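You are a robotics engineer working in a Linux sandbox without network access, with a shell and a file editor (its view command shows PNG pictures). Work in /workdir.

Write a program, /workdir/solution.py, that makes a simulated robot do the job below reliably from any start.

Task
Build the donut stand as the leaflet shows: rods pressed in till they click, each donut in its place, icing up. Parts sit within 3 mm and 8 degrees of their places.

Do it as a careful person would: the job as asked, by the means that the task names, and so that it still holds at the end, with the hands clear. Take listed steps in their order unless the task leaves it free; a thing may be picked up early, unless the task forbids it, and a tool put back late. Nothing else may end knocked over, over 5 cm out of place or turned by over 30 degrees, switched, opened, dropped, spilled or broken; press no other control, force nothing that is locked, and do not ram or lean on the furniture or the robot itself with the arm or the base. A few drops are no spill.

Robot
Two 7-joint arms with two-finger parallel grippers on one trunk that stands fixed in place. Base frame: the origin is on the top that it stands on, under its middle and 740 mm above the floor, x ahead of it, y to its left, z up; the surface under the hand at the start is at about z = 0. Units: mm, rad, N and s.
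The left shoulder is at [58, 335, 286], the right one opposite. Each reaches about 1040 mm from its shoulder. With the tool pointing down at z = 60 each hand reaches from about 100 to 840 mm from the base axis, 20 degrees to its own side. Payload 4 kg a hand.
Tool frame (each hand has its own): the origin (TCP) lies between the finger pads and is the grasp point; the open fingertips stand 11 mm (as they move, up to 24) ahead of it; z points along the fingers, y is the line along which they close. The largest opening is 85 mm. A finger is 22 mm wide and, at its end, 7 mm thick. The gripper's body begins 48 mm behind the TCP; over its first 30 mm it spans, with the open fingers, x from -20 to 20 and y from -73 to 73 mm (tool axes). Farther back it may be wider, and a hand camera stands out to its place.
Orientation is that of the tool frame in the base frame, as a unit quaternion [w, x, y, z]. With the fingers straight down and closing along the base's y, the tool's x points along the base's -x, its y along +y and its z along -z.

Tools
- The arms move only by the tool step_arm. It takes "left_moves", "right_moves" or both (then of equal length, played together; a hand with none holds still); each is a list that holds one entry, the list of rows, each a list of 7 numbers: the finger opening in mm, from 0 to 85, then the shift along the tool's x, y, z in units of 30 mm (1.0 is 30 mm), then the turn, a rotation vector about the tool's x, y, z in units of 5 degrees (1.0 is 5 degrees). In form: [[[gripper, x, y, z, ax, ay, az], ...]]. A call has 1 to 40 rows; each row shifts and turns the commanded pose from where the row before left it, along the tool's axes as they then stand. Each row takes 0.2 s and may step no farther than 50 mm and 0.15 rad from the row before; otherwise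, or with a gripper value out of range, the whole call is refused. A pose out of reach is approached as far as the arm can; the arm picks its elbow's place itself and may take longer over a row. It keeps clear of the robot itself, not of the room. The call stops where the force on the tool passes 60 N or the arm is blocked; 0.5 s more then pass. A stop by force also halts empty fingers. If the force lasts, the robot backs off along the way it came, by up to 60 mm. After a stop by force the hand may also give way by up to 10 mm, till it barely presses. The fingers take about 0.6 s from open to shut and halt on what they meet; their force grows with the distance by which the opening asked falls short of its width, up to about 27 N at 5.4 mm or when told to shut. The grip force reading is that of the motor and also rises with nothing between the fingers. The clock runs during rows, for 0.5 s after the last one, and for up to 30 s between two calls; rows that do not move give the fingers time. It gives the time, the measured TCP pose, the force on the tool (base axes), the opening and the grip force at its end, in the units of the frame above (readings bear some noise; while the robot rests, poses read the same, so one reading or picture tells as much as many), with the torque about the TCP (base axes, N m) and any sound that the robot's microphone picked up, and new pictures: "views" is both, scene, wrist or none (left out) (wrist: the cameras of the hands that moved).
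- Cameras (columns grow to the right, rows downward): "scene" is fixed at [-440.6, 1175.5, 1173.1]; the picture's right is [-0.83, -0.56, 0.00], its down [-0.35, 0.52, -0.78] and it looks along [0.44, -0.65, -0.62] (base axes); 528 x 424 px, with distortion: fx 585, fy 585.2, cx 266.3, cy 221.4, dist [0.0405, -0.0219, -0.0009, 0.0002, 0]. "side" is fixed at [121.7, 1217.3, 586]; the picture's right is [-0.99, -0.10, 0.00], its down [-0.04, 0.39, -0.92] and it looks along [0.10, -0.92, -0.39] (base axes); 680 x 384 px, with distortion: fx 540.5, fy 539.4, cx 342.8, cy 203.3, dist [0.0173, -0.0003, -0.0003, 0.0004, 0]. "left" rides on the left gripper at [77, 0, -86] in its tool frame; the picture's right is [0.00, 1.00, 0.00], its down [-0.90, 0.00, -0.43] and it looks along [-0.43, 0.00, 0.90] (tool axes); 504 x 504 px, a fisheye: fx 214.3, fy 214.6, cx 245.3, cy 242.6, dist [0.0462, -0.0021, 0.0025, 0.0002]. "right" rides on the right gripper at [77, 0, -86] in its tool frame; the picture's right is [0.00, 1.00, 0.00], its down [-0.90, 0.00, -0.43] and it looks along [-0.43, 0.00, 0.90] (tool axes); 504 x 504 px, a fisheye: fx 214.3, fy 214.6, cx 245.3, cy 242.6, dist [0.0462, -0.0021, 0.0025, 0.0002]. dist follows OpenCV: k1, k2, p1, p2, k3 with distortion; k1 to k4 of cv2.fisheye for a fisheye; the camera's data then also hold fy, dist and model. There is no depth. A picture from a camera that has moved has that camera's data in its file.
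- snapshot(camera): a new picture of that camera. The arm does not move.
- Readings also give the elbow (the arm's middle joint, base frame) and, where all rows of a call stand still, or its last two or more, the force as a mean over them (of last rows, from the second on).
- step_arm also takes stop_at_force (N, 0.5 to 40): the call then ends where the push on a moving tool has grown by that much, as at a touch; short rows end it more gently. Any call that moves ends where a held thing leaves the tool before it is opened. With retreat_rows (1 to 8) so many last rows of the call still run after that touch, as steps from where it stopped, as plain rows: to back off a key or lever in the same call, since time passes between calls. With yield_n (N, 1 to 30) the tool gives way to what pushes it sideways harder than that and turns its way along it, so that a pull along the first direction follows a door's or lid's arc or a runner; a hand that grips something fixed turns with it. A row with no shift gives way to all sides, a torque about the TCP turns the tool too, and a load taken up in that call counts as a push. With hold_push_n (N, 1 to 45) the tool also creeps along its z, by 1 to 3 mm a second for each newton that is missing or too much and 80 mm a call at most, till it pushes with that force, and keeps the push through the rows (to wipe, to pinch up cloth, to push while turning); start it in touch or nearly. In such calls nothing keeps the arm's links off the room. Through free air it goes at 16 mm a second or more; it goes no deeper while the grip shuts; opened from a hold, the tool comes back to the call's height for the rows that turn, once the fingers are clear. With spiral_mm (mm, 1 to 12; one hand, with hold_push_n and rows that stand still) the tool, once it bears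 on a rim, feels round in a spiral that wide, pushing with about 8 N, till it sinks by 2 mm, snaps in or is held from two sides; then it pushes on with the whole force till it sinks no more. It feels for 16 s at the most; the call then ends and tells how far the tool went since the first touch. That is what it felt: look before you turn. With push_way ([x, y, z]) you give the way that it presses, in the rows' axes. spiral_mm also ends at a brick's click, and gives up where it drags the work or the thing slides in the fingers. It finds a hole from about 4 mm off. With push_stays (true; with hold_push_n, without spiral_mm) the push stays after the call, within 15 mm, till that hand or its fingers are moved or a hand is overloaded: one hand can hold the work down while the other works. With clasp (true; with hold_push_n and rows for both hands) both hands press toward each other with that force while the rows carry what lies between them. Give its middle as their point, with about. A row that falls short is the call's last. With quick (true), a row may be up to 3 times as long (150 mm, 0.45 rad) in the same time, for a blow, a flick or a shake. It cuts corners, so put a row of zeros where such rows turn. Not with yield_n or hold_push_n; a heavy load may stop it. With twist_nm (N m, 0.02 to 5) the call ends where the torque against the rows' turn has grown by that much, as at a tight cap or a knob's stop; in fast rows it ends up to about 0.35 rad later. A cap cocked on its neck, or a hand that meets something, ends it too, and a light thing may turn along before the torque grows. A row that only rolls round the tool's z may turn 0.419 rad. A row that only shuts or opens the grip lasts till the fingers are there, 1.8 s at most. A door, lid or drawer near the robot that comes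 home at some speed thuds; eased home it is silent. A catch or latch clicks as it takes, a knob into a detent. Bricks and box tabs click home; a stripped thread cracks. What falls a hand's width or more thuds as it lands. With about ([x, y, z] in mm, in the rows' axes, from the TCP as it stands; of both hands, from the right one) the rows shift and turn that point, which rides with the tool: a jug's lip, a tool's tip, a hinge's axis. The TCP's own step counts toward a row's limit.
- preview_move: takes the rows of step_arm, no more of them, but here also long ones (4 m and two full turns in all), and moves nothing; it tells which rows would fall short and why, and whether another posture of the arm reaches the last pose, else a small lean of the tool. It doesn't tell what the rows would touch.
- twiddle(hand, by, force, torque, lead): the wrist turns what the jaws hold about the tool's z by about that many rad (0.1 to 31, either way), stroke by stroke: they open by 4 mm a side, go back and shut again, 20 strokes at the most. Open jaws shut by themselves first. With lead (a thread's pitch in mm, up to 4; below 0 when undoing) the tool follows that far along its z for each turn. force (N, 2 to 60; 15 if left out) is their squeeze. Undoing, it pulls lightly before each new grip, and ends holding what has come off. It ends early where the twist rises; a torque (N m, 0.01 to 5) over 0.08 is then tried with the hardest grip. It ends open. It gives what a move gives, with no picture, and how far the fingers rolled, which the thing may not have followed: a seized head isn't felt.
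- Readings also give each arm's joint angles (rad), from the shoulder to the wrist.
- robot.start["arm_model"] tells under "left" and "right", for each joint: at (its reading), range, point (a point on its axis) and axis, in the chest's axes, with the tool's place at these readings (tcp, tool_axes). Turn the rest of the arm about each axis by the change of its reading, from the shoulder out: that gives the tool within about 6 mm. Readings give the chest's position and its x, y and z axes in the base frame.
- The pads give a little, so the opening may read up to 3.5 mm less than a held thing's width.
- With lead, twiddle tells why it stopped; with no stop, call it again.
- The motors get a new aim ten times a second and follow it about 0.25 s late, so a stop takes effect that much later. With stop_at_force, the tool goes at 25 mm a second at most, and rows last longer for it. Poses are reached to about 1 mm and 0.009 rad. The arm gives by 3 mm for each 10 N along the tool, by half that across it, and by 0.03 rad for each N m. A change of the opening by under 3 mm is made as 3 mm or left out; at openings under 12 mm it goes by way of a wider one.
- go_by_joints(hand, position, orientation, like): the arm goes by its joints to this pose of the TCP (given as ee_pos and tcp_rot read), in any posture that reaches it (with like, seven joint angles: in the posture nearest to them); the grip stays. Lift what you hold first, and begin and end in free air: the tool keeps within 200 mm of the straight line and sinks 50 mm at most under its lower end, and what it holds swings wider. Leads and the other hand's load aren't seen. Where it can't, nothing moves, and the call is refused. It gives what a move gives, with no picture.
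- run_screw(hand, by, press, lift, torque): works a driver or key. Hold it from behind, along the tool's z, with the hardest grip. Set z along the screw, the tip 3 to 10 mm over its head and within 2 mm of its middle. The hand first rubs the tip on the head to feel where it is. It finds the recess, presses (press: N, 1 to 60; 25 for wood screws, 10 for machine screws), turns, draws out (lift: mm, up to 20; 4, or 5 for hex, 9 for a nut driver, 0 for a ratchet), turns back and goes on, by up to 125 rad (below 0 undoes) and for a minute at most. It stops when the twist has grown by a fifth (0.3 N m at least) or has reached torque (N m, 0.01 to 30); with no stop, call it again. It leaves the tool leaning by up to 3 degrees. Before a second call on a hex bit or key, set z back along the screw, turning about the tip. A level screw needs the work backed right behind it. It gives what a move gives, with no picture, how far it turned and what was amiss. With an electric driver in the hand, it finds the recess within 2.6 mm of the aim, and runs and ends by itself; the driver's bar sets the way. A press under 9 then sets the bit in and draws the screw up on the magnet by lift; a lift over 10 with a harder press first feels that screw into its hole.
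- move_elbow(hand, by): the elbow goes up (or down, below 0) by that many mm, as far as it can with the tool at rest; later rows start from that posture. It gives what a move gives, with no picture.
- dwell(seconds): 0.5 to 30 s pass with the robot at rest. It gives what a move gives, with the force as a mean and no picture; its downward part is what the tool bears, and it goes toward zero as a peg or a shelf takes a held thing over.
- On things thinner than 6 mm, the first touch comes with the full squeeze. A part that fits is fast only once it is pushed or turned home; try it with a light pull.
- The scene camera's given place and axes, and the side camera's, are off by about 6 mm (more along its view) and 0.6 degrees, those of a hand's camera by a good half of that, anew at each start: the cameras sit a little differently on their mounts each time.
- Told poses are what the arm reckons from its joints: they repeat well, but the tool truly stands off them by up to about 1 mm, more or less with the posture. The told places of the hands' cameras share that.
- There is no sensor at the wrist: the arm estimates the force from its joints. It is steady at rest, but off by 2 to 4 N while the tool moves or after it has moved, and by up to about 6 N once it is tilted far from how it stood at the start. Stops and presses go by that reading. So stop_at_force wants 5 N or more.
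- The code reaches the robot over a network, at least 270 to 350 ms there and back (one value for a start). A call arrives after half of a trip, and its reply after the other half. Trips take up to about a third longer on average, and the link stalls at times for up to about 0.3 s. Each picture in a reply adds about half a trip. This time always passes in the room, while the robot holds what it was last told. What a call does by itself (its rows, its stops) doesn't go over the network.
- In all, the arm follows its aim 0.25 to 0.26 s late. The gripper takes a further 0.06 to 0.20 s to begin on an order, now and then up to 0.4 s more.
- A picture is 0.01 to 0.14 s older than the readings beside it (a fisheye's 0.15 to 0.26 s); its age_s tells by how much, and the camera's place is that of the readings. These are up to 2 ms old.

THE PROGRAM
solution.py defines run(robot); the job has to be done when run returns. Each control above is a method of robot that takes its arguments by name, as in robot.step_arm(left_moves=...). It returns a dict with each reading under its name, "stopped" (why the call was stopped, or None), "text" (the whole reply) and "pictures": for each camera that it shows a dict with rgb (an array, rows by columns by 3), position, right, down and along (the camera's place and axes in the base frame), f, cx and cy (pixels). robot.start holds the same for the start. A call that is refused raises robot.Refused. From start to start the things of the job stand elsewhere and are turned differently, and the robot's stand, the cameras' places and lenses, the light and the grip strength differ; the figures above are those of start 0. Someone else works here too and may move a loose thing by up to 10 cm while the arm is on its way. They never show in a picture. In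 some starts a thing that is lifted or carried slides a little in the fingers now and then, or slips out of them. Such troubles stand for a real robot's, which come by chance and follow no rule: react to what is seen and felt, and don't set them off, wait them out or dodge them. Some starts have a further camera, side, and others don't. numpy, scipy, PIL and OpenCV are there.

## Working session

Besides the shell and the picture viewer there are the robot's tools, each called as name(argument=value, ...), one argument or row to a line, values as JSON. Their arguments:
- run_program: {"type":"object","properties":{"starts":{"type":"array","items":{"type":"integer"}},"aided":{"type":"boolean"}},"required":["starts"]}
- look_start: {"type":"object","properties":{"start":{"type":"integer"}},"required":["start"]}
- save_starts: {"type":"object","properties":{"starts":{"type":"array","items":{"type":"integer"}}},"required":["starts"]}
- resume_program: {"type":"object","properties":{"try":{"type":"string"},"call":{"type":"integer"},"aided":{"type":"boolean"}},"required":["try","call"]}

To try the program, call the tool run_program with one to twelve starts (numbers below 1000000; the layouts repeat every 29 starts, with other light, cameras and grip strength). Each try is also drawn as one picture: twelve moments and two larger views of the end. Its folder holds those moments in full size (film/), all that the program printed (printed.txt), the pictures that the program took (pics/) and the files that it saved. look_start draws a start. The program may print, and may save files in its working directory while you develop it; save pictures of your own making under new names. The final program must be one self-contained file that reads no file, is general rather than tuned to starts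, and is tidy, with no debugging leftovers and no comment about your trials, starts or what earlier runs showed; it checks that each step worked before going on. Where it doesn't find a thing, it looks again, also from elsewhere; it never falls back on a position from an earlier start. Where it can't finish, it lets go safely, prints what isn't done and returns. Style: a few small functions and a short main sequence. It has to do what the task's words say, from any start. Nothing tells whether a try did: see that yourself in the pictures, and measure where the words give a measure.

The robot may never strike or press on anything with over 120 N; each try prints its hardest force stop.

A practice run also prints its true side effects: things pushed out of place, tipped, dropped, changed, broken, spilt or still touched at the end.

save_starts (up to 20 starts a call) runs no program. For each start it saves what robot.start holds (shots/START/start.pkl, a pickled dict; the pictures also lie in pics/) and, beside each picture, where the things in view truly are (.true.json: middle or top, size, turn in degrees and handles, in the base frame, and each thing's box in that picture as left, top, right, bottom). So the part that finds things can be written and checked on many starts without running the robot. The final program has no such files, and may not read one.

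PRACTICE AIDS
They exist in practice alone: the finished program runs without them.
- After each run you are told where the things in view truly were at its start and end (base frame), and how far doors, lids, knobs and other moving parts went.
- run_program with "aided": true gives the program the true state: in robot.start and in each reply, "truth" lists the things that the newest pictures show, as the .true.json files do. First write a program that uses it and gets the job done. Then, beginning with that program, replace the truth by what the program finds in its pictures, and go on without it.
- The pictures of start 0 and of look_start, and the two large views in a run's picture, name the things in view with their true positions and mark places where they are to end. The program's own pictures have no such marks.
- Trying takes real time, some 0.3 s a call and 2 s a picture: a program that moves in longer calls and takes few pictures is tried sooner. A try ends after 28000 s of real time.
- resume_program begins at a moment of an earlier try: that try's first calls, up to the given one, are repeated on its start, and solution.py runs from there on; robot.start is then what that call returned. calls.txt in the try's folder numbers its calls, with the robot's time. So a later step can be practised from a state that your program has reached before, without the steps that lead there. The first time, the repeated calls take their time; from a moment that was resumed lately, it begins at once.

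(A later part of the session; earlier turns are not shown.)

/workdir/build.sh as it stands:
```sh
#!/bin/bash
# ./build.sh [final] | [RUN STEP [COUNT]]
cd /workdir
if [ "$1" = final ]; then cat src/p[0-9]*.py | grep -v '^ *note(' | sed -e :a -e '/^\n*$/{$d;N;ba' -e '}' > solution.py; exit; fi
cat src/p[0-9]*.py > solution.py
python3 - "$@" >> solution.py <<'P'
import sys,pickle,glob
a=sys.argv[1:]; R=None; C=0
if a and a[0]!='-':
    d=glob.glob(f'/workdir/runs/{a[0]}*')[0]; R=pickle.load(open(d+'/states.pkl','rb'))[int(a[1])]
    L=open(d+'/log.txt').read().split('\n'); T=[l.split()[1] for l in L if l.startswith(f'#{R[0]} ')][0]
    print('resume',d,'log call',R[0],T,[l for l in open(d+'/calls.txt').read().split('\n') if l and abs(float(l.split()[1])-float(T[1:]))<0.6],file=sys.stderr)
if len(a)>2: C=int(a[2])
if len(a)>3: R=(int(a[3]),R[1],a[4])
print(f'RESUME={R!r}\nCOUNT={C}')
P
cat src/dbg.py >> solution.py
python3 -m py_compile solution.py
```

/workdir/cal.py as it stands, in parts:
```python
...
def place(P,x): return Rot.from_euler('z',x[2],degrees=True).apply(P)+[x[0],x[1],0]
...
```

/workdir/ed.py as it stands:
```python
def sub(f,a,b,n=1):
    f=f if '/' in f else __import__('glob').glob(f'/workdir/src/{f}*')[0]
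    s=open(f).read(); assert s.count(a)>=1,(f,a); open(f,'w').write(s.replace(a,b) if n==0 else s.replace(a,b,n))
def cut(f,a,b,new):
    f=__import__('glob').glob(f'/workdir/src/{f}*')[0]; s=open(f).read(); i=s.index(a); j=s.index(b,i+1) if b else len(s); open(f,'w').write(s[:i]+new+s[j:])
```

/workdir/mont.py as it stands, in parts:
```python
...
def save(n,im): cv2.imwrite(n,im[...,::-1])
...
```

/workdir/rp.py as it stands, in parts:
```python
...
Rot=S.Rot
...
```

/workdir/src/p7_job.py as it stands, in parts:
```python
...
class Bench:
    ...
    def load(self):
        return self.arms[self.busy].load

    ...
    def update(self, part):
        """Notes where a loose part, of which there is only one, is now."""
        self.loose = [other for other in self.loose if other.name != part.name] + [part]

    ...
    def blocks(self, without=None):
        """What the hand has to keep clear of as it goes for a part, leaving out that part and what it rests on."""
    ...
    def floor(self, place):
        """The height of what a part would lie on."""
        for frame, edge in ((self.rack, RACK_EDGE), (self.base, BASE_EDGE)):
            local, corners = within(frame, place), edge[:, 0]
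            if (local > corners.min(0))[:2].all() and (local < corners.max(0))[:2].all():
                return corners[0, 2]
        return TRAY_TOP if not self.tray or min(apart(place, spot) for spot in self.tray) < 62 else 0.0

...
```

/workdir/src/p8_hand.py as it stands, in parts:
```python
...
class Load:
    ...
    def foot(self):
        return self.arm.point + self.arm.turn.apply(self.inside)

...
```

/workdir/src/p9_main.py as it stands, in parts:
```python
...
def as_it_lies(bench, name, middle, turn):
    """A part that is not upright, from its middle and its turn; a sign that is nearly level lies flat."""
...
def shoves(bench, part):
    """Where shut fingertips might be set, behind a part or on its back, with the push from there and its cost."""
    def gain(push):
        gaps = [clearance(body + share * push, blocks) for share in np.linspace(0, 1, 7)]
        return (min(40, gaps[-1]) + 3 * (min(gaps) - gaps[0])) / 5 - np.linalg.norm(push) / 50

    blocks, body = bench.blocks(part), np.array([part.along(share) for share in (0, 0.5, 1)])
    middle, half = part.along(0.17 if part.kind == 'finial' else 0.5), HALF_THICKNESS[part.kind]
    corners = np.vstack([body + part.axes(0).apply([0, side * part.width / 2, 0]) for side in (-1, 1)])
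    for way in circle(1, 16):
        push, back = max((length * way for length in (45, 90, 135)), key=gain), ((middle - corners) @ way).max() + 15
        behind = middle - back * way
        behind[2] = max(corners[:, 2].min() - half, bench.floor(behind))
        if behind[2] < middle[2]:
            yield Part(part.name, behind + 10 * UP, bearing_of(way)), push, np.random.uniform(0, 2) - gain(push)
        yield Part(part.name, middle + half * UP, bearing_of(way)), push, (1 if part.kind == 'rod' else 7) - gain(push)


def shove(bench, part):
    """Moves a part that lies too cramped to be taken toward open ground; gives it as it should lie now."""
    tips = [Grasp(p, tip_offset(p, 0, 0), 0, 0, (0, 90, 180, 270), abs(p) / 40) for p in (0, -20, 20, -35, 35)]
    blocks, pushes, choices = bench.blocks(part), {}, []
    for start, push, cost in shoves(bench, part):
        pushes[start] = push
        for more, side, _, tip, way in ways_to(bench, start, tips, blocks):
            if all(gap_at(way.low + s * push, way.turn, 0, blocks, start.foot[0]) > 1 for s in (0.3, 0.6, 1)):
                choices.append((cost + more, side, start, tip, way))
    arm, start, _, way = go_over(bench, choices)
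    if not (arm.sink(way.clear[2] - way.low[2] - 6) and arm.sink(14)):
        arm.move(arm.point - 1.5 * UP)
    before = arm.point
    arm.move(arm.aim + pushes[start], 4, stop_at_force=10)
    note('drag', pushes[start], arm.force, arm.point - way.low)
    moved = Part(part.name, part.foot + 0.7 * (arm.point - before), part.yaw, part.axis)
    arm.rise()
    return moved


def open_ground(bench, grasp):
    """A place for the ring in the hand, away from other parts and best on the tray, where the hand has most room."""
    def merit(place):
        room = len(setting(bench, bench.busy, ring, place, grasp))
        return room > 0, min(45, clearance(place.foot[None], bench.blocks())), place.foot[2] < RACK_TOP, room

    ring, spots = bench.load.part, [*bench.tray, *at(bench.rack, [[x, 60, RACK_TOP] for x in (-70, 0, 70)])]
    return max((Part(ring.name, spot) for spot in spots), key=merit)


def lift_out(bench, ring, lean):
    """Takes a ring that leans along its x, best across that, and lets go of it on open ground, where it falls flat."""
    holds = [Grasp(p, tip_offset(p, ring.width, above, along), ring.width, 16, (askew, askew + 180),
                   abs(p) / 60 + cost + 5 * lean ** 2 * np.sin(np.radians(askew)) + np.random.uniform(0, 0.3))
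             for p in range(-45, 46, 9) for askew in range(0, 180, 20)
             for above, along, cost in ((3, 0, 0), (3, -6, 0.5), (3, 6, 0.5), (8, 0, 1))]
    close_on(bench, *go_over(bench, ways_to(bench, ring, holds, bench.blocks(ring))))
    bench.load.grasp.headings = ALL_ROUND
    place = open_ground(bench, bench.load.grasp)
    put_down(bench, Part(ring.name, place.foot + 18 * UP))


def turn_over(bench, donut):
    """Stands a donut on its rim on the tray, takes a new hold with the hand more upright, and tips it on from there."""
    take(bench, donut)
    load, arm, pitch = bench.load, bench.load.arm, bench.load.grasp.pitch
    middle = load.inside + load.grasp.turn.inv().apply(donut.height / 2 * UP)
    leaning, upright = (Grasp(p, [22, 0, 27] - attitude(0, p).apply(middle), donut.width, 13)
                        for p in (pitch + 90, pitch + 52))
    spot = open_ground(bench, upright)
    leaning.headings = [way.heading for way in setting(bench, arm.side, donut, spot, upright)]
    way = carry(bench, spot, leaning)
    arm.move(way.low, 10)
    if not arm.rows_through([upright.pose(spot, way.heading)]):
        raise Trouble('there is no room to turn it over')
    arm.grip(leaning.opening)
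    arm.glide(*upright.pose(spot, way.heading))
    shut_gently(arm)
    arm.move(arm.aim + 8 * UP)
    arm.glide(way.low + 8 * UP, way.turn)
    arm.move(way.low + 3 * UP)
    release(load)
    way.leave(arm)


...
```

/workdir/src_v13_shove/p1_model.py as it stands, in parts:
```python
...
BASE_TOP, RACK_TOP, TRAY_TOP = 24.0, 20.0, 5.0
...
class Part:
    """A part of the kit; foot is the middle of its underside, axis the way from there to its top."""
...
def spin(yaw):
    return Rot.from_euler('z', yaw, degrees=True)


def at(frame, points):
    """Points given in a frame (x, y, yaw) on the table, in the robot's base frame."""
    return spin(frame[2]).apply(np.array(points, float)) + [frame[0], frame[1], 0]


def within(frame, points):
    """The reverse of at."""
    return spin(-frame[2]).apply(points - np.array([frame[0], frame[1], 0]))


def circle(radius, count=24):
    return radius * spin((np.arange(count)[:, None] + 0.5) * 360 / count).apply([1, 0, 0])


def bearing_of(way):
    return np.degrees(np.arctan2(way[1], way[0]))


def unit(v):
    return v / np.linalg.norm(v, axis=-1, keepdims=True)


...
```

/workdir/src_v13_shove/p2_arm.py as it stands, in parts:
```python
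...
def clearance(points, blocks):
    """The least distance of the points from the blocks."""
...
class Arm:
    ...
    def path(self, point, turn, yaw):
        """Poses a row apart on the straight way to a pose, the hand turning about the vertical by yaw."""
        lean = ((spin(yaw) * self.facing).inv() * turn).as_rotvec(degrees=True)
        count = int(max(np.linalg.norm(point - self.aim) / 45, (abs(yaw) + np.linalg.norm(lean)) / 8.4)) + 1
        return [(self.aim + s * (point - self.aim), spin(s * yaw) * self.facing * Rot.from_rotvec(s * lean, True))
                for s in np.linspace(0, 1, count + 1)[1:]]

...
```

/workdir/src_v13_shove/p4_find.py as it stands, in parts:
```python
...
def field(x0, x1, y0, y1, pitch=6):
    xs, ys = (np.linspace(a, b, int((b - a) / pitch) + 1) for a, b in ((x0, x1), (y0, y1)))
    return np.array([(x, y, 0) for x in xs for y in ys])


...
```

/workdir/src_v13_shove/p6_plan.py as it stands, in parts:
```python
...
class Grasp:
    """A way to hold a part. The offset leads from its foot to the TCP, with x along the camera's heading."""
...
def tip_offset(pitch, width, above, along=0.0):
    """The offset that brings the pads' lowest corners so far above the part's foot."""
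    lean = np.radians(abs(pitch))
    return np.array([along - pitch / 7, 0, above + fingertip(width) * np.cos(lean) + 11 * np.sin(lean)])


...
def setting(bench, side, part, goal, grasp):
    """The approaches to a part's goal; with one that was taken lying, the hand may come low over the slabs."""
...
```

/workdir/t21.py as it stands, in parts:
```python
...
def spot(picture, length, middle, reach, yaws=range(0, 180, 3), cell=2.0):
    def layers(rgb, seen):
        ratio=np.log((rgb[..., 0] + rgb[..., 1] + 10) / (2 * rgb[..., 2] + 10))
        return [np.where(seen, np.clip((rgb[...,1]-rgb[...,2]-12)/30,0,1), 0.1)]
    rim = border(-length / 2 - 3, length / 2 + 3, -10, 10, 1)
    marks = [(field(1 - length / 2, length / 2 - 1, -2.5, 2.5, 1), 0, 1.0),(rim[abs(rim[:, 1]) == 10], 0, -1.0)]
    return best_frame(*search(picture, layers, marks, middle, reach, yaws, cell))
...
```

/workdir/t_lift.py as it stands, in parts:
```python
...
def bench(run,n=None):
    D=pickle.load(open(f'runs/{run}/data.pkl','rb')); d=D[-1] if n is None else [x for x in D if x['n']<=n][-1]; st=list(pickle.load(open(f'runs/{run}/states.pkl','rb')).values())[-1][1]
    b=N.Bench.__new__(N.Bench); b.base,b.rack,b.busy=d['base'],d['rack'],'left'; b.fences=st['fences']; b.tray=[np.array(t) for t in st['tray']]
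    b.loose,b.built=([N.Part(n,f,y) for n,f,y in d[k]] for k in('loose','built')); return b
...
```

```bash
cd /workdir && cat fl.py && grep -v "^ *$" runs/060_start146/log.txt | cut -c1-220 | tail -70
```

```text
import sys,glob,re
f=glob.glob(f'runs/{sys.argv[1]}*/log.txt')[0]; on=False; out=[]
for l in open(f):
    w=l.split()
    if len(w)<3: continue
    if ' STEP ' in l and int(w[3])>=int(sys.argv[2] if len(sys.argv)>2 else 15): on=True
    if not on or w[2] in ('.','picture','base','rack','stock','TRUE','REFUSED','set','grip'): continue
    v=[float(x) for x in re.findall(r'-?\d+\.\d+',l)]
    if w[2]=='stray': out.append(f'{w[0]} S{v[0]:.2f}({v[1]:.0f},{v[2]:.0f},{v[3]:.0f}) b{__import__("math").degrees(__import__("math").atan2(v[5],v[4])):.0f} z{v[6]:.2f}')
    elif w[2]=='take': out.append('take '+' '.join(w[-5:-1])[0]+' '+' '.join(w[-4:-1]))
    elif w[2]=='drag': out.append(f'drag({v[0]:.0f},{v[1]:.0f})dz{v[-1]:.0f}')
    elif w[2]=='tried': out.append(f't{v[5]:.0f}')
    elif w[2]=='pinch': out.append(f'pinch{v[0]:.0f}')
    else: out.append('\n'+' '.join(w[2:])[:70]+'\n  ')
print(re.sub(r'\n\s*\n','\n',' '.join(out)))
#148 t384  . go_b l 149.5 820.6 350.2 F 0.2 1.4 0.6 w 85.20 0.10 -1.4 0.5 0.0 1.1 -0.0 1.6 0.2 e664 
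#149 t391  . go_b r 418.7 -202.3 290.2 F 1.9 -3.0 0.7 w 0.00 36.00 0.3 0.2 -0.0 1.7 0.0 1.3 -1.7 e698 
#150 t391  . preview every row is in reach
#151 t392  . step r 418.8 -202.5 184.3 F 1.2 -1.0 1.6 w 0.00 35.80 0.3 0.3 0.0 1.9 0.0 0.9 -1.7 e685 
#152 t392 picture 30
#153 t395  . step r 291.2 -202.5 185.0 F 2.4 -0.9 -1.3 w 0.00 36.30 0.5 0.1 -0.1 2.2 0.0 0.8 -1.9 e705 
#154 t395 picture 31
#155 t397  . step r 291.7 -330.4 184.7 F 0.4 1.2 0.2 w 0.00 36.00 0.2 -0.0 0.2 2.3 -0.0 0.8 -1.4 e707 
#156 t397 picture 32
#157 t399  . step r 419.1 -329.2 184.7 F 0.0 -1.2 -0.6 w 0.00 35.60 0.1 0.3 0.2 2.0 -0.1 0.9 -1.3 e690 
#158 t399 picture 33
#159 t401  . step r 419.0 -329.3 220.4 F 1.6 0.3 -1.3 w 0.00 36.40 0.2 0.2 0.2 1.9 -0.0 1.0 -1.3 e696 
#160 t402  . step r 418.8 -329.0 290.6 F 1.4 -0.5 -0.3 w 0.00 36.20 0.2 0.1 0.2 1.8 -0.0 1.2 -1.4 e702 
#160 t402 stray long rod 0.37 [367.60 -343.47 5.20] [0.99 0.11 -0.01] -83.43
#160 t402 TROUBLE it is not to be seen, or no hand has room at it
#161 t409  . step r 419.0 -329.2 290.2 F 1.4 -0.4 0.0 w 0.00 36.20 0.2 0.1 0.2 1.8 -0.0 1.2 -1.4 e702 
#162 t416  . go_b r 260.2 -470.0 329.8 F 3.2 0.8 -0.8 w 0.00 36.20 -0.6 -0.2 0.0 1.9 0.0 1.4 0.6 e702 
#163 t416 picture 34
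#164 t422  . go_b r 259.5 -49.7 330.0 F 3.2 -2.8 -0.4 w 0.00 35.60 0.9 0.1 -0.1 1.7 0.0 1.4 -1.0 e705 
#165 t422 picture 35
#166 t429  . go_b r 149.9 -820.0 349.6 F 2.1 0.9 -0.9 w 0.00 36.20 -1.4 0.5 0.1 1.1 -0.0 1.6 0.2 e664 
#167 t433  . go_b l 260.1 369.7 330.3 F -0.3 0.5 -1.5 w 85.20 0.10 -0.2 -0.3 0.0 2.0 0.0 1.4 0.2 e693 
#168 t433 picture 36
#168 t433 base [0.01 -0.19 0.07] 0.98
#168 t433 rack [-0.09 0.06 0.01] 0.91
#168 t433 stock [335.47 -455.37 276.13] 19
#169 t440  . go_b l 149.6 820.0 349.8 F -0.1 0.4 1.6 w 85.20 0.10 -1.4 0.5 0.1 1.1 -0.0 1.6 0.2 e665 
#170 t447  . go_b r 415.1 -204.5 289.7 F 1.2 -0.6 0.1 w 0.00 36.10 0.3 0.2 -0.0 1.7 -0.0 1.2 -1.7 e699 
#171 t447  . preview every row is in reach
#172 t449  . step r 415.0 -205.0 185.3 F 0.1 1.4 0.0 w 0.00 36.20 0.3 0.3 -0.0 1.9 0.0 0.9 -1.7 e687 
#173 t449 picture 37
#174 t451  . step r 287.7 -205.2 184.9 F 1.5 -0.4 -0.5 w 0.00 35.90 0.4 0.1 -0.1 2.2 0.0 0.8 -1.9 e706 
#175 t451 picture 38
#176 t453  . step r 287.9 -332.5 184.9 F 0.8 2.8 -1.4 w 0.00 36.00 0.1 -0.0 0.2 2.3 -0.0 0.8 -1.4 e707 
#177 t453 picture 39
#178 t456  . step r 415.6 -331.7 184.6 F -0.9 -1.3 -1.2 w 0.00 36.00 0.1 0.3 0.2 2.0 -0.1 0.9 -1.3 e691 
#179 t456 picture 40
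#180 t458  . step r 414.8 -332.4 220.4 F 1.0 -1.3 -2.4 w 0.00 35.90 0.1 0.2 0.2 1.9 -0.0 1.0 -1.3 e697 
#181 t459  . step r 415.1 -331.3 290.7 F 0.9 -1.3 -1.9 w 0.00 36.30 0.2 0.1 0.2 1.8 -0.0 1.2 -1.4 e703 
#181 t459 stray long rod 0.36 [367.60 -343.85 3.90] [0.99 0.11 -0.02] 97.47
#181 t459 TROUBLE it is not to be seen, or no hand has room at it
#182 t465  . step r 415.2 -331.3 290.3 F 0.9 -1.3 -1.6 w 0.00 36.10 0.2 0.1 0.2 1.8 -0.0 1.2 -1.4 e703 
#183 t472  . go_b r 400.5 -770.3 330.2 F 2.1 2.2 -0.7 w 0.00 35.90 -0.9 0.6 0.0 0.9 -0.0 1.6 0.9 e630 
#184 t472 picture 41
#185 t477  . go_b r 399.5 -349.6 329.9 F 1.9 -1.5 0.2 w 0.00 36.00 -0.1 0.1 -0.0 1.7 0.0 1.4 0.1 e705 
#186 t477 picture 42
#187 t482  . go_b r 149.9 -820.5 350.4 F 0.5 0.6 0.1 w 0.00 36.40 -1.4 0.5 0.0 1.1 -0.0 1.6 0.2 e664 
#188 t488  . go_b l 399.9 69.7 330.5 F -0.3 1.7 1.7 w 85.20 0.00 0.6 0.3 -0.1 1.4 0.0 1.4 -0.7 e689 
#189 t488 picture 43
#189 t488 base [-0.70 1.20 -0.08] 0.90
#189 t488 rack [0.95 0.76 0.16] 0.93
#189 t488 stock [335.47 -455.37 276.13] 19
#190 t497  . go_b l 149.8 820.0 349.7 F 1.4 -0.2 0.3 w 85.20 0.10 -1.4 0.5 0.0 1.1 -0.0 1.6 0.2 e664 
#191 t503  . go_b r 420.7 -203.8 289.7 F 1.5 -2.7 1.3 w 0.00 36.30 0.3 0.2 -0.0 1.7 0.0 1.2 -1.7 e698 
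#192 t503  . preview every row is in reach
#193 t505  . step r 420.3 -204.0 184.5 F -0.6 -0.6 1.3 w 0.00 35.90 0.3 0.3 -0.0 1.9 0.0 0.9 -1.7 e685 
#194 t505 picture 44
#195 t507  . step r 292.8 -204.2 184.9 F 1.7 -0.5 -2.3 w 0.00 36.30 0.4 0.1 -0.1 2.2 0.0 0.8 -1.9 e706 
#196 t507 picture 45
#197 t510  . step r 292.6 -330.6 185.0 F 1.5 1.5 -0.9 w 0.00 37.00 0.2 -0.0 0.2 2.3 -0.0 0.8 -1.4 e707 
#198 t510 picture 46
#199 t512  . step r 420.8 -331.1 185.0 F -0.7 0.2 0.8 w 0.00 36.20 0.1 0.3 0.2 2.0 -0.1 0.9 -1.3 e690 
#200 t512 picture 47
#201 t514  . step r 420.4 -331.4 219.9 F 1.3 1.0 -0.9 w 0.00 36.30 0.1 0.2 0.2 1.9 -0.0 1.0 -1.3 e696 
#202 t515  . step r 420.2 -330.9 290.4 F -0.1 0.0 -1.2 w 0.00 36.20 0.1 0.1 0.2 1.8 -0.0 1.2 -1.4 e702 
#202 t515 stray long rod 0.36 [368.38 -343.71 4.83] [0.99 0.11 -0.02] 95.88
#202 t515 TROUBLE it is not to be seen, or no hand has room at it
#203 t522  . step r 420.2 -331.1 290.1 F -0.2 0.1 -1.1 w 0.00 36.60 0.1 0.1 0.2 1.8 -0.0 1.2 -1.4 e702 
#203 t522 GAVE UP long rod
#204 t528  . go_b r 150.0 -820.7 349.5 F 2.7 1.9 0.0 w 0.00 36.40 -1.4 0.5 0.0 1.1 -0.0 1.6 0.2 e664 
```

View /workdir/runs/060_start146/film.png

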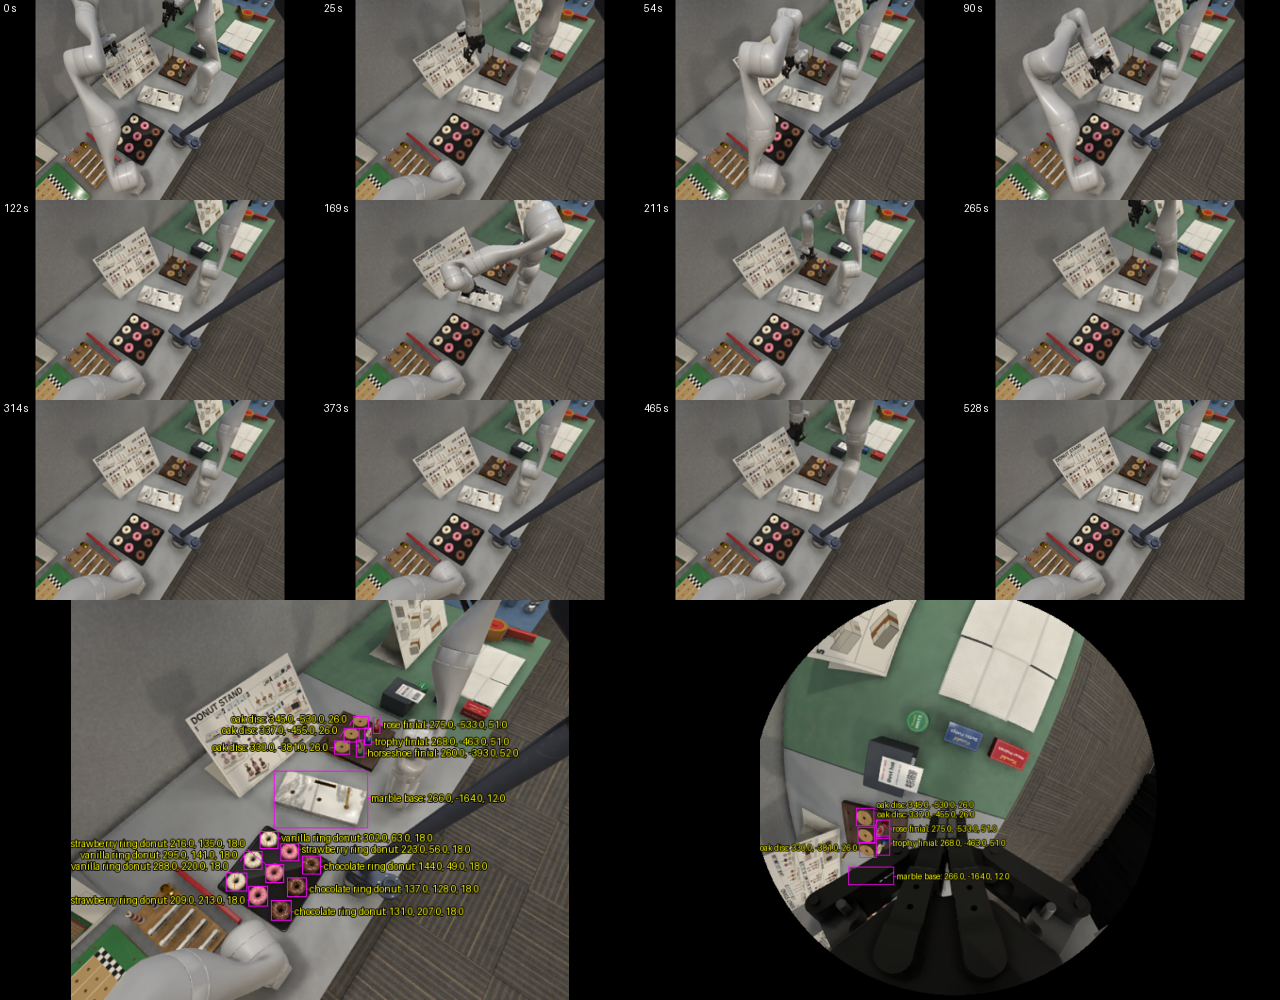

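```bash
cd /workdir && ls runs/060_start146/ runs/060_start146/pics | head -70; grep -n "TROUBLE\|stray\|take\|drag\|STEP" runs/060_start146/log.txt | cut -c1-200 | head -30; sed -n '/TROUBLE it slipped/,+1p' runs/060_start146/log.txt | head; grep -B12 "TROUBLE it slipped" runs/060_start146/log.txt | cut -c1-200
```

```text
runs/060_start146/:
calls.txt
data.pkl
film
film.png
log.txt
pics
printed.txt
solution.py
states.pkl

runs/060_start146/pics:
000_left.json
000_left.png
000_right.json
000_right.png
000_scene.json
000_scene.png
000_side.json
000_side.png
007_right.json
007_right.png
010_right.json
010_right.png
015_left.json
015_left.png
020_left.json
020_left.png
022_left.json
022_left.png
029_left.json
029_left.png
035_left.json
035_left.png
041_left.json
041_left.png
048_left.json
048_left.png
056_right.json
056_right.png
058_right.json
058_right.png
064_right.json
064_right.png
070_right.json
070_right.png
076_right.json
076_right.png
082_right.json
082_right.png
090_right.json
090_right.png
106_right.json
106_right.png
112_right.json
112_right.png
123_right.json
123_right.png
132_right.json
132_right.png
147_right.json
147_right.png
149_right.json
149_right.png
153_left.json
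153_left.png
159_right.json
159_right.png
161_right.json
161_right.png
71:#65 t192 STEP 0 medium rod left
72:#65 t192 take medium rod right 10 8 0 0.54
119:#102 t255 STEP 1 long rod middle
120:#102 t255 take long rod right 0 8 80 0.41
140:#118 t294 TROUBLE it slipped out of the fingers
165:#139 t346 stray long rod 0.34 [368.32 -343.96 5.35] [-0.99 -0.11 0.01] 95.31
166:#139 t346 TROUBLE it is not to be seen, or no hand has room at it
191:#160 t402 stray long rod 0.37 [367.60 -343.47 5.20] [0.99 0.11 -0.01] -83.43
192:#160 t402 TROUBLE it is not to be seen, or no hand has room at it
217:#181 t459 stray long rod 0.36 [367.60 -343.85 3.90] [0.99 0.11 -0.02] 97.47
218:#181 t459 TROUBLE it is not to be seen, or no hand has room at it
243:#202 t515 stray long rod 0.36 [368.38 -343.71 4.83] [0.99 0.11 -0.02] 95.88
244:#202 t515 TROUBLE it is not to be seen, or no hand has room at it
#118 t294 TROUBLE it slipped out of the fingers
#119 t295  . step r 285.3 -171.8 334.5 F -0.3 -0.5 -0.3 w 0.00 36.00 1.9 -0.2 1.1 1.9 0.2 1.4 1.8 e696 
#109 t270  . step r 407.6 -518.2 183.6 F 1.4 -1.7 1.3 w 38.40 0.10 0.2 0.5 1.0 1.9 -0.5 1.0 -2.2 e655 
#110 t271  . step r 406.3 -518.4 168.3 F 0.4 -0.8 1.9 w 38.40 0.10 0.2 0.5 1.0 1.9 -0.5 1.0 -2.2 e650 
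#111 t272  . step r 406.0 -518.0 153.1 F 1.5 -1.0 1.7 w 38.40 0.00 0.2 0.5 1.0 1.9 -0.5 1.0 -2.1 e645 
#112 t274  . step r 406.7 -518.2 112.8 F 1.6 1.0 1.0 w 38.40 0.00 0.1 0.6 0.9 2.0 -0.6 0.9 -2.1 e630 
#113 t276  . step r 406.8 -518.1 113.1 F 1.6 1.1 1.1 w 8.00 44.50 0.1 0.6 0.9 2.0 -0.6 0.9 -2.1 e630 
#114 t278  . dwel r 406.8 -518.1 113.1 F 1.7 1.3 0.9 w 8.00 44.70 0.1 0.6 0.9 2.0 -0.6 0.9 -2.1 e630 
#114 t278 grip 8.00 44.70 [0.22 0.03 0.10]
#115 t280  . step r 406.8 -518.1 138.0 F 1.3 0.3 -3.2 w 8.00 44.20 0.2 0.6 1.0 2.0 -0.6 0.9 -2.1 e640 
#116 t281  . step r 406.3 -518.1 280.9 F 1.4 0.5 -1.5 w 8.00 45.20 0.3 0.4 1.1 1.7 -0.3 1.3 -2.3 e678 
#117 t282  . step r 407.4 -517.9 329.8 F 0.9 -0.8 -4.0 w 8.00 44.60 0.3 0.3 1.1 1.6 -0.3 1.4 -2.4 e684 
#117 t282 set 0 0.43
#118 t294  . go_b r 285.4 -171.8 334.6 F -0.2 -0.4 -0.1 w 0.00 36.90 1.9 -0.2 1.1 1.9 0.2 1.4 1.8 e696 heard: thud | stopped (right hand): the held thing left the tool
#118 t294 TROUBLE it slipped out of the fingers
```

```bash
cd /workdir && ls runs/060_start146/pics/*.png | tail -8; python3 - <<'EOF'
from PIL import Image
import glob
fs=sorted(glob.glob('/workdir/runs/060_start146/pics/*_right.png'))[-4:]
im=Image.new('RGB',(1008,1008))
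for k,f in enumerate(fs): im.paste(Image.open(f),(504*(k%2),504*(k//2)))
im.save('/workdir/v/r146.png')
EOF
```

```text
runs/060_start146/pics/212_right.png
runs/060_start146/pics/218_right.png
runs/060_start146/pics/220_right.png
runs/060_start146/pics/223_left.png
runs/060_start146/pics/229_right.png
runs/060_start146/pics/231_right.png
runs/060_start146/pics/233_right.png
runs/060_start146/pics/235_right.png
```

View /workdir/v/r146.png

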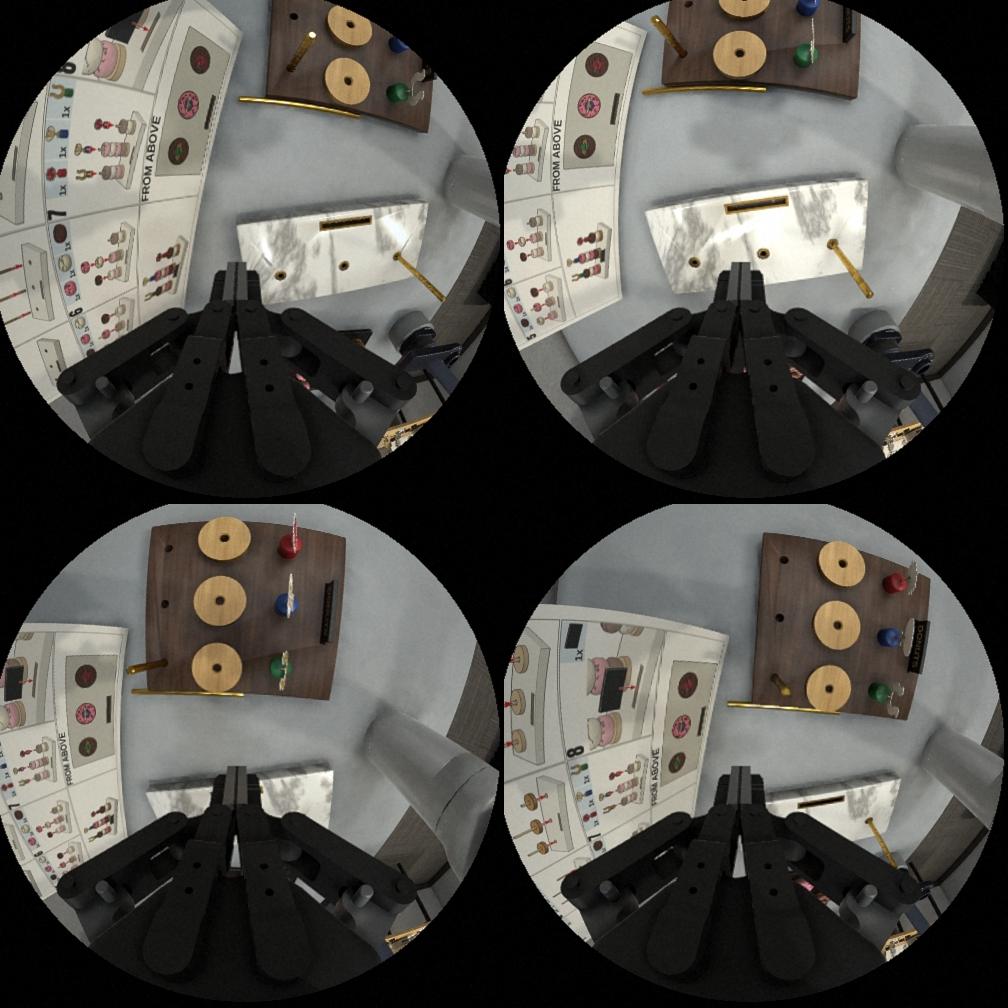

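```bash
cd /workdir && grep "TROUBLE\|stray\|take\|LOOSE\|TRUE\|FORCED\|stock\|ring" runs/060_start148/log.txt | cut -c1-250 | head -70; cat src/p5b*.py
```

```text
#10 t34 stock [270.00 -632.40 272.00] 19
#65 t180 stock [267.00 -628.63 272.00] 19
#65 t180 take medium rod right 0 8 140 0.62
#102 t255 take long rod right 0 8 180 0.38
#138 t319 take short rod right 0 8 80 0.58
#173 t386 take disc right -36 56 60 0.93
#179 t397 ring 0.88 [0.00 -3.00 0.00] [0.63 -2.28 0.35] 1.00
#184 t403 ring 0.89 [0.00 0.00 0.00] [-0.12 0.14 0.21] 1.00
#192 t416 FORCED [279.10 -332.80 249.90]
#192 t416 TROUBLE forced drop
#200 t445 stock [262.93 -632.10 270.10] 19
#200 t445 LOOSE True [('dis', 263, -309, 24)] TRUE []
#212 t468 TRUE near [('oak', 262, -310, 30, 0)]
#212 t468 stray ring disc 0.66 [261.89 -310.08 28.86] [0.16 0.19 -0.97] 24.00 True False
#212 t468 take disc left 9 56 200 1.05
#242 t552 stock [262.93 -632.10 270.10] 18
#250 t580 stock [262.93 -632.10 270.10] 18
#258 t605 stock [262.93 -632.10 270.10] 18
#258 t605 LOOSE False [] TRUE []
#271 t635 TRUE near [('cho', 241, -65, 18, 0), ('oak', 245, -65, 37, 0)]
#271 t635 stray ring disc 0.23 [247.46 -65.27 41.35] [0.38 0.17 0.91] 5.00 False False
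#271 t635 take disc right -9 56 0 0.77
#299 t695 stock [262.93 -632.10 270.10] 18
#307 t723 stock [262.93 -632.10 270.10] 18
#315 t748 stock [262.93 -632.10 270.10] 18
#315 t748 LOOSE False [] TRUE []
#330 t778 TRUE near [('cho', 241, -65, 18, 0), ('oak', 243, -67, 37, 0)]
#330 t778 stray ring disc 0.23 [243.69 -65.43 40.01] [-0.00 -0.30 -0.95] 5.00 False False
#330 t778 take disc right 0 56 0 0.93
#358 t844 stock [262.93 -632.10 270.10] 18
#366 t872 stock [262.93 -632.10 270.10] 18
#374 t897 stock [262.93 -632.10 270.10] 18
#374 t897 LOOSE False [] TRUE []
#387 t926 TRUE near [('cho', 241, -65, 18, 0), ('oak', 245, -66, 37, 0)]
#387 t926 stray ring disc 0.21 [245.65 -64.82 39.99] [0.16 0.25 0.95] 5.00 False False
#387 t926 take disc right 0 56 180 0.93
#415 t996 stock [262.93 -632.10 270.10] 18
#423 t1023 stock [262.93 -632.10 270.10] 18
#431 t1048 stock [262.93 -632.10 270.10] 18
#431 t1048 LOOSE False [] TRUE []
#444 t1077 TRUE near [('cho', 241, -65, 18, 0), ('oak', 245, -66, 37, 0)]
#444 t1077 stray ring disc 0.23 [245.96 -64.52 40.60] [-0.18 -0.21 -0.96] 5.00 False False
#444 t1077 take disc right 0 56 0 0.89
#472 t1148 stock [262.93 -632.10 270.10] 18
#480 t1175 stock [262.93 -632.10 270.10] 18
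#488 t1200 stock [262.93 -632.10 270.10] 18
#488 t1200 LOOSE False [] TRUE []
#488 t1200 take disc left -36 56 0 0.99
#494 t1219 ring 0.47 [4.50 -1.50 0.00] [0.40 0.16 0.05] 0.27
#499 t1225 TROUBLE it is not where it should be
#509 t1258 stock [262.93 -632.10 270.10] 18
#517 t1282 stock [262.93 -632.10 270.10] 18
#525 t1310 stock [262.93 -632.10 270.10] 18
#525 t1310 LOOSE False [] TRUE []
#538 t1338 TRUE near [('cho', 241, -65, 18, 0), ('oak', 246, -67, 37, 0)]
#538 t1338 stray ring disc 0.64 [245.63 -67.45 35.86] [-0.04 0.15 -0.99] 5.00 False False
#538 t1338 take disc right 0 56 120 0.79
#567 t1409 stock [262.93 -632.10 270.10] 18
#575 t1433 stock [262.93 -632.10 270.10] 18
#583 t1461 stock [262.93 -632.10 270.10] 18
#583 t1461 LOOSE False [('dis', 239, -65, 5)] TRUE []
#596 t1490 TRUE near [('cho', 241, -65, 18, 0), ('oak', 244, -64, 37, 0)]
#596 t1490 stray ring disc 0.65 [244.29 -64.27 34.06] [0.01 0.01 -1.00] 5.00 False False
#596 t1490 take disc right 9 56 280 0.69
#625 t1556 stock [262.93 -632.10 270.10] 18
#633 t1580 stock [262.93 -632.10 270.10] 18
#641 t1608 stock [262.93 -632.10 270.10] 18
#641 t1608 LOOSE False [('dis', 239, -65, 5)] TRUE []
#654 t1637 TRUE near [('cho', 242, -65, 18, 0), ('oak', 244, -65, 37, 0)]
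#654 t1637 stray ring disc 0.64 [244.92 -64.88 36.44] [0.06 0.09 0.99] 5.00 False False
# ---------------------------------------------------------------- finding a fallen part in any pose

# a ring inside each figure's edge: half width, half height, rise over the cap's middle, and an inner ring's scale
FIGURES = {'rose': (16, 16, 34, 0.55), 'trophy': (17, 10, 42, 0.5), 'horseshoe': (17, 18, 31, 0.82)}


def looks(picture, name, rgb):
    """How much colours look like the part's body, like its print, and like its white card."""
    if not KIT[name][3]:
        return [np.max([likeness(rgb, other, 0.5) for other in KIT if KIT[other][0] == KIT[name][0]], 0)]
    logs, bright = np.log(rgb + 3), rgb[..., 0] / picture.bench_grey
    red, yellow = logs[..., 0] - logs[..., 1], logs[..., 1] - logs[..., 2]
    card = np.clip(2.5 - 14 * np.ptp(logs, axis=-1), 0, 1) * np.clip(4 * (bright - 1), 0, 1)
    if KIT[name][0] == 'rod':
        return [np.clip((yellow - 0.12) / 0.6, 0, 1)]
    if name == 'sign':
        slate = np.clip(6 * (0.8 - bright), 0, 1) * np.clip(2.5 - 16 * abs(red + 0.03), 0, 1)
        return slate, np.clip(8 * yellow, 0, 1) * (abs(red) < 0.1), card
    cap = likeness(rgb, name)
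    return cap, cap if name == 'rose' else np.clip(5 * yellow - 0.4, 0, 1) * (red > 0), card


def spot_strays(pictures, earlier, name, near):
    """Places that look like the part and did not in the earlier pictures, the likeliest first."""
    def scored(picture):
        return search(picture, lambda rgb, seen: [np.where(seen, looks(picture, name, rgb)[0], 0.2)],
                      [(body, 0, 1), (around, 0, -0.8)], near * [1, 1, 0] + 14 * UP, 330, yaws)

    kind, half = KIT[name][0], KIT[name][2] / 2 - 2
    body, around, yaws = {'finial': (circle(5), circle(24), [0]),
                          'sign': (field(-30, 30, -6, 6, 3), border(-46, 46, -34, 34), range(0, 180, 10)),
                          'rod': (field(-half, half, 0, 0), field(-half, half, -10, 10, 20), range(0, 180, 2))
                          }.get(kind, (circle(13), circle(38), [0]))
    places = scored(pictures[0])[0]
    now, before = (np.max([scored(picture)[1] for picture in group], 0) for group in (pictures, earlier))
    news = cv2.GaussianBlur(now - 0.8 * cv2.dilate(before, np.ones((13, 13))).clip(0.2) + 0.16, (0, 0), 1)
    scores = news - np.linalg.norm(places[..., :2] - near[:2], axis=-1) / 700
    peaks = (scores == cv2.dilate(scores, np.ones((31, 31)))) & (news > 0.2)
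    return places[peaks][np.argsort(-scores[peaks])]


def showing(picture, name, places, turns, points):
    """The looks of points on the part, for each of its poses."""
    rgb, seen = picture.read(picture.project(places[:, None] + points @ turns.inv().as_matrix()))
    return np.where(seen, looks(picture, name, rgb), 0.3)


def upright(points):
    return points[:, [0, 2, 1]]


def sight_lines(picture, places, turns):
    """In a part's own axes, for each of its poses: the way to the camera, and ways all round across it."""
    sight, ring = turns.inv().apply(unit(picture.pose()[0] - places))[:, None], circle(1, 16)
    across = unit(np.cross(sight, UP))
    return sight, ring[:, :1] * across + ring[:, 1:2] * np.cross(sight, across)


def ring_scores(picture, name, places, turns):
    """How well the outline of a disc or donut shows, for each pose of its middle; in doubt, it lies flat."""
    out = sight_lines(picture, places, turns)[1]
    level = unit(out * [1, 1, 0])
    rim = 28 * level + 5.5 * np.sign(out * UP) if name == 'disc' else 14 * level + 13 * out
    shown = showing(picture, name, places, turns, np.hstack([0.6 * rim, rim - 3 * out, rim + 3 * out]))[0]
    return shown @ np.repeat([0.4, 0.6, -0.7], 16) / 16 - 0.5 + 0.2 * abs(turns.apply(UP)[:, 2])


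def finial_scores(picture, name, places, turns):
    """How well the cap and the figure show, each by its area in view, for each pose of the cap's middle."""
    see, ring = functools.partial(showing, picture, name, places, turns), circle(1, 16)
    (width, height, rise, hole), lean = FIGURES[name], Rot.from_euler('x', -FIGURE_LEAN, degrees=True)
    middle, front = lean.apply([0, -4.9, rise]), lean.apply([0, -1, 0])
    sight, out = sight_lines(picture, places, turns)
    rim = 11.5 * unit(out * [1, 1, 0]) + 11 * np.sign(out * UP)
    points = np.hstack([0.4 * rim, 0.8 * rim, rim + 2.5 * out])
    crossing = points - middle - sight * ((points - middle) @ front / (sight @ front))[..., None]
    bare = np.hypot(crossing[..., 0] / (width + 5), crossing[..., 2] / (height + 5)) > 1
    cap = ((see(points)[0] * np.repeat([0.7, 0.7, -0.7], 16) - np.repeat([0.2, 0.2, 0], 16)) * bare).sum(1) / 16
    inner, beside = (see(middle + lean.apply(upright(points))).mean(-1) for points in (
        np.vstack([ring, hole * ring]) * [width, height, 0], ring[ring[:, 1] > -0.6] * [width + 10, height + 10, 0]))
    (_, ink, card), facing = inner - beside, sight[:, 0] @ front
    stance = np.interp(turns.apply(UP)[:, 2], [-0.7, -0.4, 0.8, 0.95], [-1, 0, 0, 0.1])  # it can't stand on its figure
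    return cap + abs(facing) * (1.6 * ink * (facing > 0) + 0.8 * card - 0.2) + stance


def rod_scores(picture, name, places, turns):
    """How well a brass bar of the rod's length shows, for each pose of its middle."""
    def see(alongs, asides):
        points = np.array(list(itertools.product(alongs, asides)))
        return showing(picture, name, places, turns, points[:, :1] * UP + points[:, 1:] * across)[0].mean(-1)

    across = unit(np.cross(turns.inv().apply(picture.pose()[0] - places), UP))[:, None]
    stations = np.linspace(-1, 1, 15) * (KIT[name][2] / 2 - 2)
    ends = see(stations[[0, -1]], (-2, 2)) - see(stations[[0, -1]] + [-6, 6], (-2, 2))
    return see(stations, (-2.5, 0, 2.5)) - see(stations, (-6, 6)) + 0.15 * ends - 0.35


def sign_scores(picture, name, places, turns):
    """How well the plate and the letters in its upper half show, for each pose of its middle."""
    blank, edge, beside, letters = (showing(picture, name, places, turns, upright(points)).mean(-1) for points in (
        field(-30, 30, -12, -1, 5), border(-34, 34, -16, 16, 5), border(-41, 41, -23, 23, 8), field(-26, 26, 4, 11, 3)))
    return 0.4 * blank[0] + 0.6 * edge[0] - 0.6 * beside[0] + 0.5 * letters[1] - 0.5


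def climb(pictures, name, near, reach, climbers=80, tries=25):
    """The pose that shows best in the pictures, by climbing from many; gives its score, place and turn."""
    def score():
        return np.mean([scores_in(picture, name, places, turns) for picture in pictures], 0)

    scores_in = {'rod': rod_scores, 'finial': finial_scores, 'sign': sign_scores}.get(KIT[name][0], ring_scores)
    dice = np.random.default_rng(0)
    places, turns = near + dice.normal(0, reach, (20000, 3)), Rot.random(20000, dice)
    best = np.argsort(-score())[:climbers]
    for spread in (5, 4, 3, 2, 1.5, 1, 0.5):
        steps = dice.normal(0, spread, (climbers * tries, 6)) * (np.arange(climbers * tries) % tries > 0)[:, None]
        places = places[best.repeat(tries)] + steps[:, :3] * min(1, reach / 5)
        turns = turns[best.repeat(tries)] * Rot.from_rotvec(steps[:, 3:] / 18)
        scores = score()
        best = scores.reshape(climbers, tries).argmax(1) + tries * np.arange(climbers)
    return scores.max(), places[scores.argmax()], turns[scores.argmax()]
```

```bash
cd /workdir && python3 - <<'EOF'
from ed import *
cut('p9','def open_ground(','def lift_out(','''def open_ground(bench, grasp, blocks):
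    """A place for the ring in the hand, away from the blocks and best on the tray, where the hand has most room."""
    def merit(place):
        room = len(setting(bench, bench.busy, ring, place, grasp))
        return room > 0, min(45, clearance(place.foot[None], blocks)), place.foot[2] == TRAY_TOP, room

    ring, spots = bench.load.part, [*bench.tray, *at(bench.rack, [[x, 60, RACK_TOP] for x in (-70, 0, 70)])]
    spots += [spot for spot in field(160, 400, -800, 600, 40) if clearance(spot[None], blocks) > 45
              and not any(bench.floor(spot + step) for step in circle(45, 8))]
    return max((Part(ring.name, spot) for spot in spots), key=merit)


''')
sub('p9',"place = open_ground(bench, bench.load.grasp)","place = open_ground(bench, bench.load.grasp, bench.blocks() + ring.blocks())")
sub('p9',"spot = open_ground(bench, upright)","spot = open_ground(bench, upright, bench.blocks())")
sub('p9',"for way in circle(1, 16):","for way in spin(bearing_of(part.axis) + 11.25).apply(circle(1, 16)):")
sub('p9',"""    tips = [Grasp(p, tip_offset(p, 0, 0), 0, 0, (0, 90, 180, 270), abs(p) / 40) for p in (0, -20, 20, -35, 35)]
""","""    tips = [Grasp(p, tip_offset(p, 0, 0, along), 0, 0, (0, 90, 180, 270), abs(p) / 40 + abs(along) / 3)
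            for p, along in ((0, 0), (-20, 0), (20, 0), (-35, 0), (35, 0), (0, -9.5), (0, 9.5))]
""")
EOF
grep -n "def field" -A6 src/p3*.py; cat ed.py; cat rp.py; cat seg.sh; ./build.sh final; cat > /tmp/t3.py <<'EOF'
import sys; sys.path.insert(0,'/workdir')
from t_lift import *
b=bench('060_start146'); print(b.rack,[(p.name,p.foot.round().tolist()) for p in b.loose if p.kind=='rod'])
ax=N.unit(np.array([.99,.11,0])); rod=N.as_it_lies(b,'long rod',np.array([368,-343.7,4.5]),N.Rot.align_vectors([ax],[N.UP])[0]); b.update(rod)
print(N.within(b.rack,rod.along(0)),N.within(b.rack,rod.along(1)))
def go_over(b,ch):
    for c,s,p,g,w in sorted(ch,key=lambda c:c[0])[:12]: print(round(c,1),s,p.foot.round(),round(p.yaw),g.pitch,g.offset.round(),w.heading,round(w.cost,1))
    print(len(ch)); raise Stop
N.go_over=go_over
t=time.time()
try: N.shove(b,rod)
except Stop: print(time.time()-t)
EOF
python3 /tmp/t3.py
```

```text
def sub(f,a,b,n=1):
    f=f if '/' in f else __import__('glob').glob(f'/workdir/src/{f}*')[0]
    s=open(f).read(); assert s.count(a)>=1,(f,a); open(f,'w').write(s.replace(a,b) if n==0 else s.replace(a,b,n))
def cut(f,a,b,new):
    f=__import__('glob').glob(f'/workdir/src/{f}*')[0]; s=open(f).read(); i=s.index(a); j=s.index(b,i+1) if b else len(s); open(f,'w').write(s[:i]+new+s[j:])
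import json,glob,types,numpy as np,importlib.util,sys
from PIL import Image
spec=importlib.util.spec_from_file_location('S','/workdir/solution_056.py'); S=importlib.util.module_from_spec(spec); sys.modules['S']=S; spec.loader.exec_module(S)
Rot=S.Rot
def pic(f,width=85,mounting=None,S=S):
    j=json.load(open(f+'.json')); j['rgb']=np.array(Image.open(f+'.png').convert('RGB'))
    A=np.array([j['right'],j['down'],j['along']],float)
    T=np.array([[0,1,0],[-0.9,0,-0.43],[-0.43,0,0.9]]); T/=np.linalg.norm(T,axis=1,keepdims=True)
    turn=Rot.from_matrix(A.T@T); point=np.array(j['position'])-turn.apply([77,0,-86])
    j['position']=np.array(j['position'],float)
    arm=types.SimpleNamespace(point=point,turn=turn,width=width,mounting=np.zeros(6) if mounting is None else mounting)
    p=S.Picture(j,arm); p.arm=arm; return p
def calib(run,side,base,S=S):
    fs=[f[:-4] for f in sorted(glob.glob(f'{run}/pics/0[0-6]?_{side}.png')) if int(f.split('/')[-1][:3])>(16 if side=='left' else 44)][:6]
    P=[];Q=[]
    for f in fs:
        p=pic(f,S=S); fr=S.spot_base(p,np.array(base,float),120)[1]
        pose,share=S.fit(p,[(S.BRASS_EDGE,S.BLUE,1)],[*fr,0],[4,4,2,4])
        if share>0.6: P.append(p);Q.append(pose)
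    return S.calibrate(P,Q)
#!/bin/bash
# seg.sh RUN FROM TO : log lines by call number
awk -v a=$2 -v b=$3 '{n=substr($1,2)+0} n>=a && n<=b' /workdir/runs/$1*/log.txt | grep -v 'preview every' | sed -E 's/ (-?[0-9]\.[0-9] ){7}e[0-9]+//; s/stopped in row/stop/; s/the force on the tool changed by as much as was asked/force/; s/ \((right|left) hand\)//' | cut -c1-${4:-170}
[ 335.471144   -455.36645022  276.13130304] [('short rod', [392.0, -379.0, 4.0]), ('long rod', [407.0, -518.0, 4.0])]
[-107.27628978  -31.72992005    4.5       ] [-107.83044949  120.26906978    4.5       ]
0.1 right [ 368. -344.    8.] 96 0 [-10.   0.  24.] 180 2.5
0.1 right [ 368. -344.    8.] 96 0 [10.  0. 24.] 0 2.5
7.6 right [ 368. -344.    8.] -174 0 [10.  0. 24.] 270 2.5
7.6 right [ 368. -344.    8.] -174 0 [-10.   0.  24.] 90 2.5
8.5 right [ 381. -298.   10.] -106 0 [-10.   0.  24.] 0 0.7
8.7 right [ 381. -298.   10.] -106 0 [10.  0. 24.] 180 0.9
6
3.6238441467285156
```

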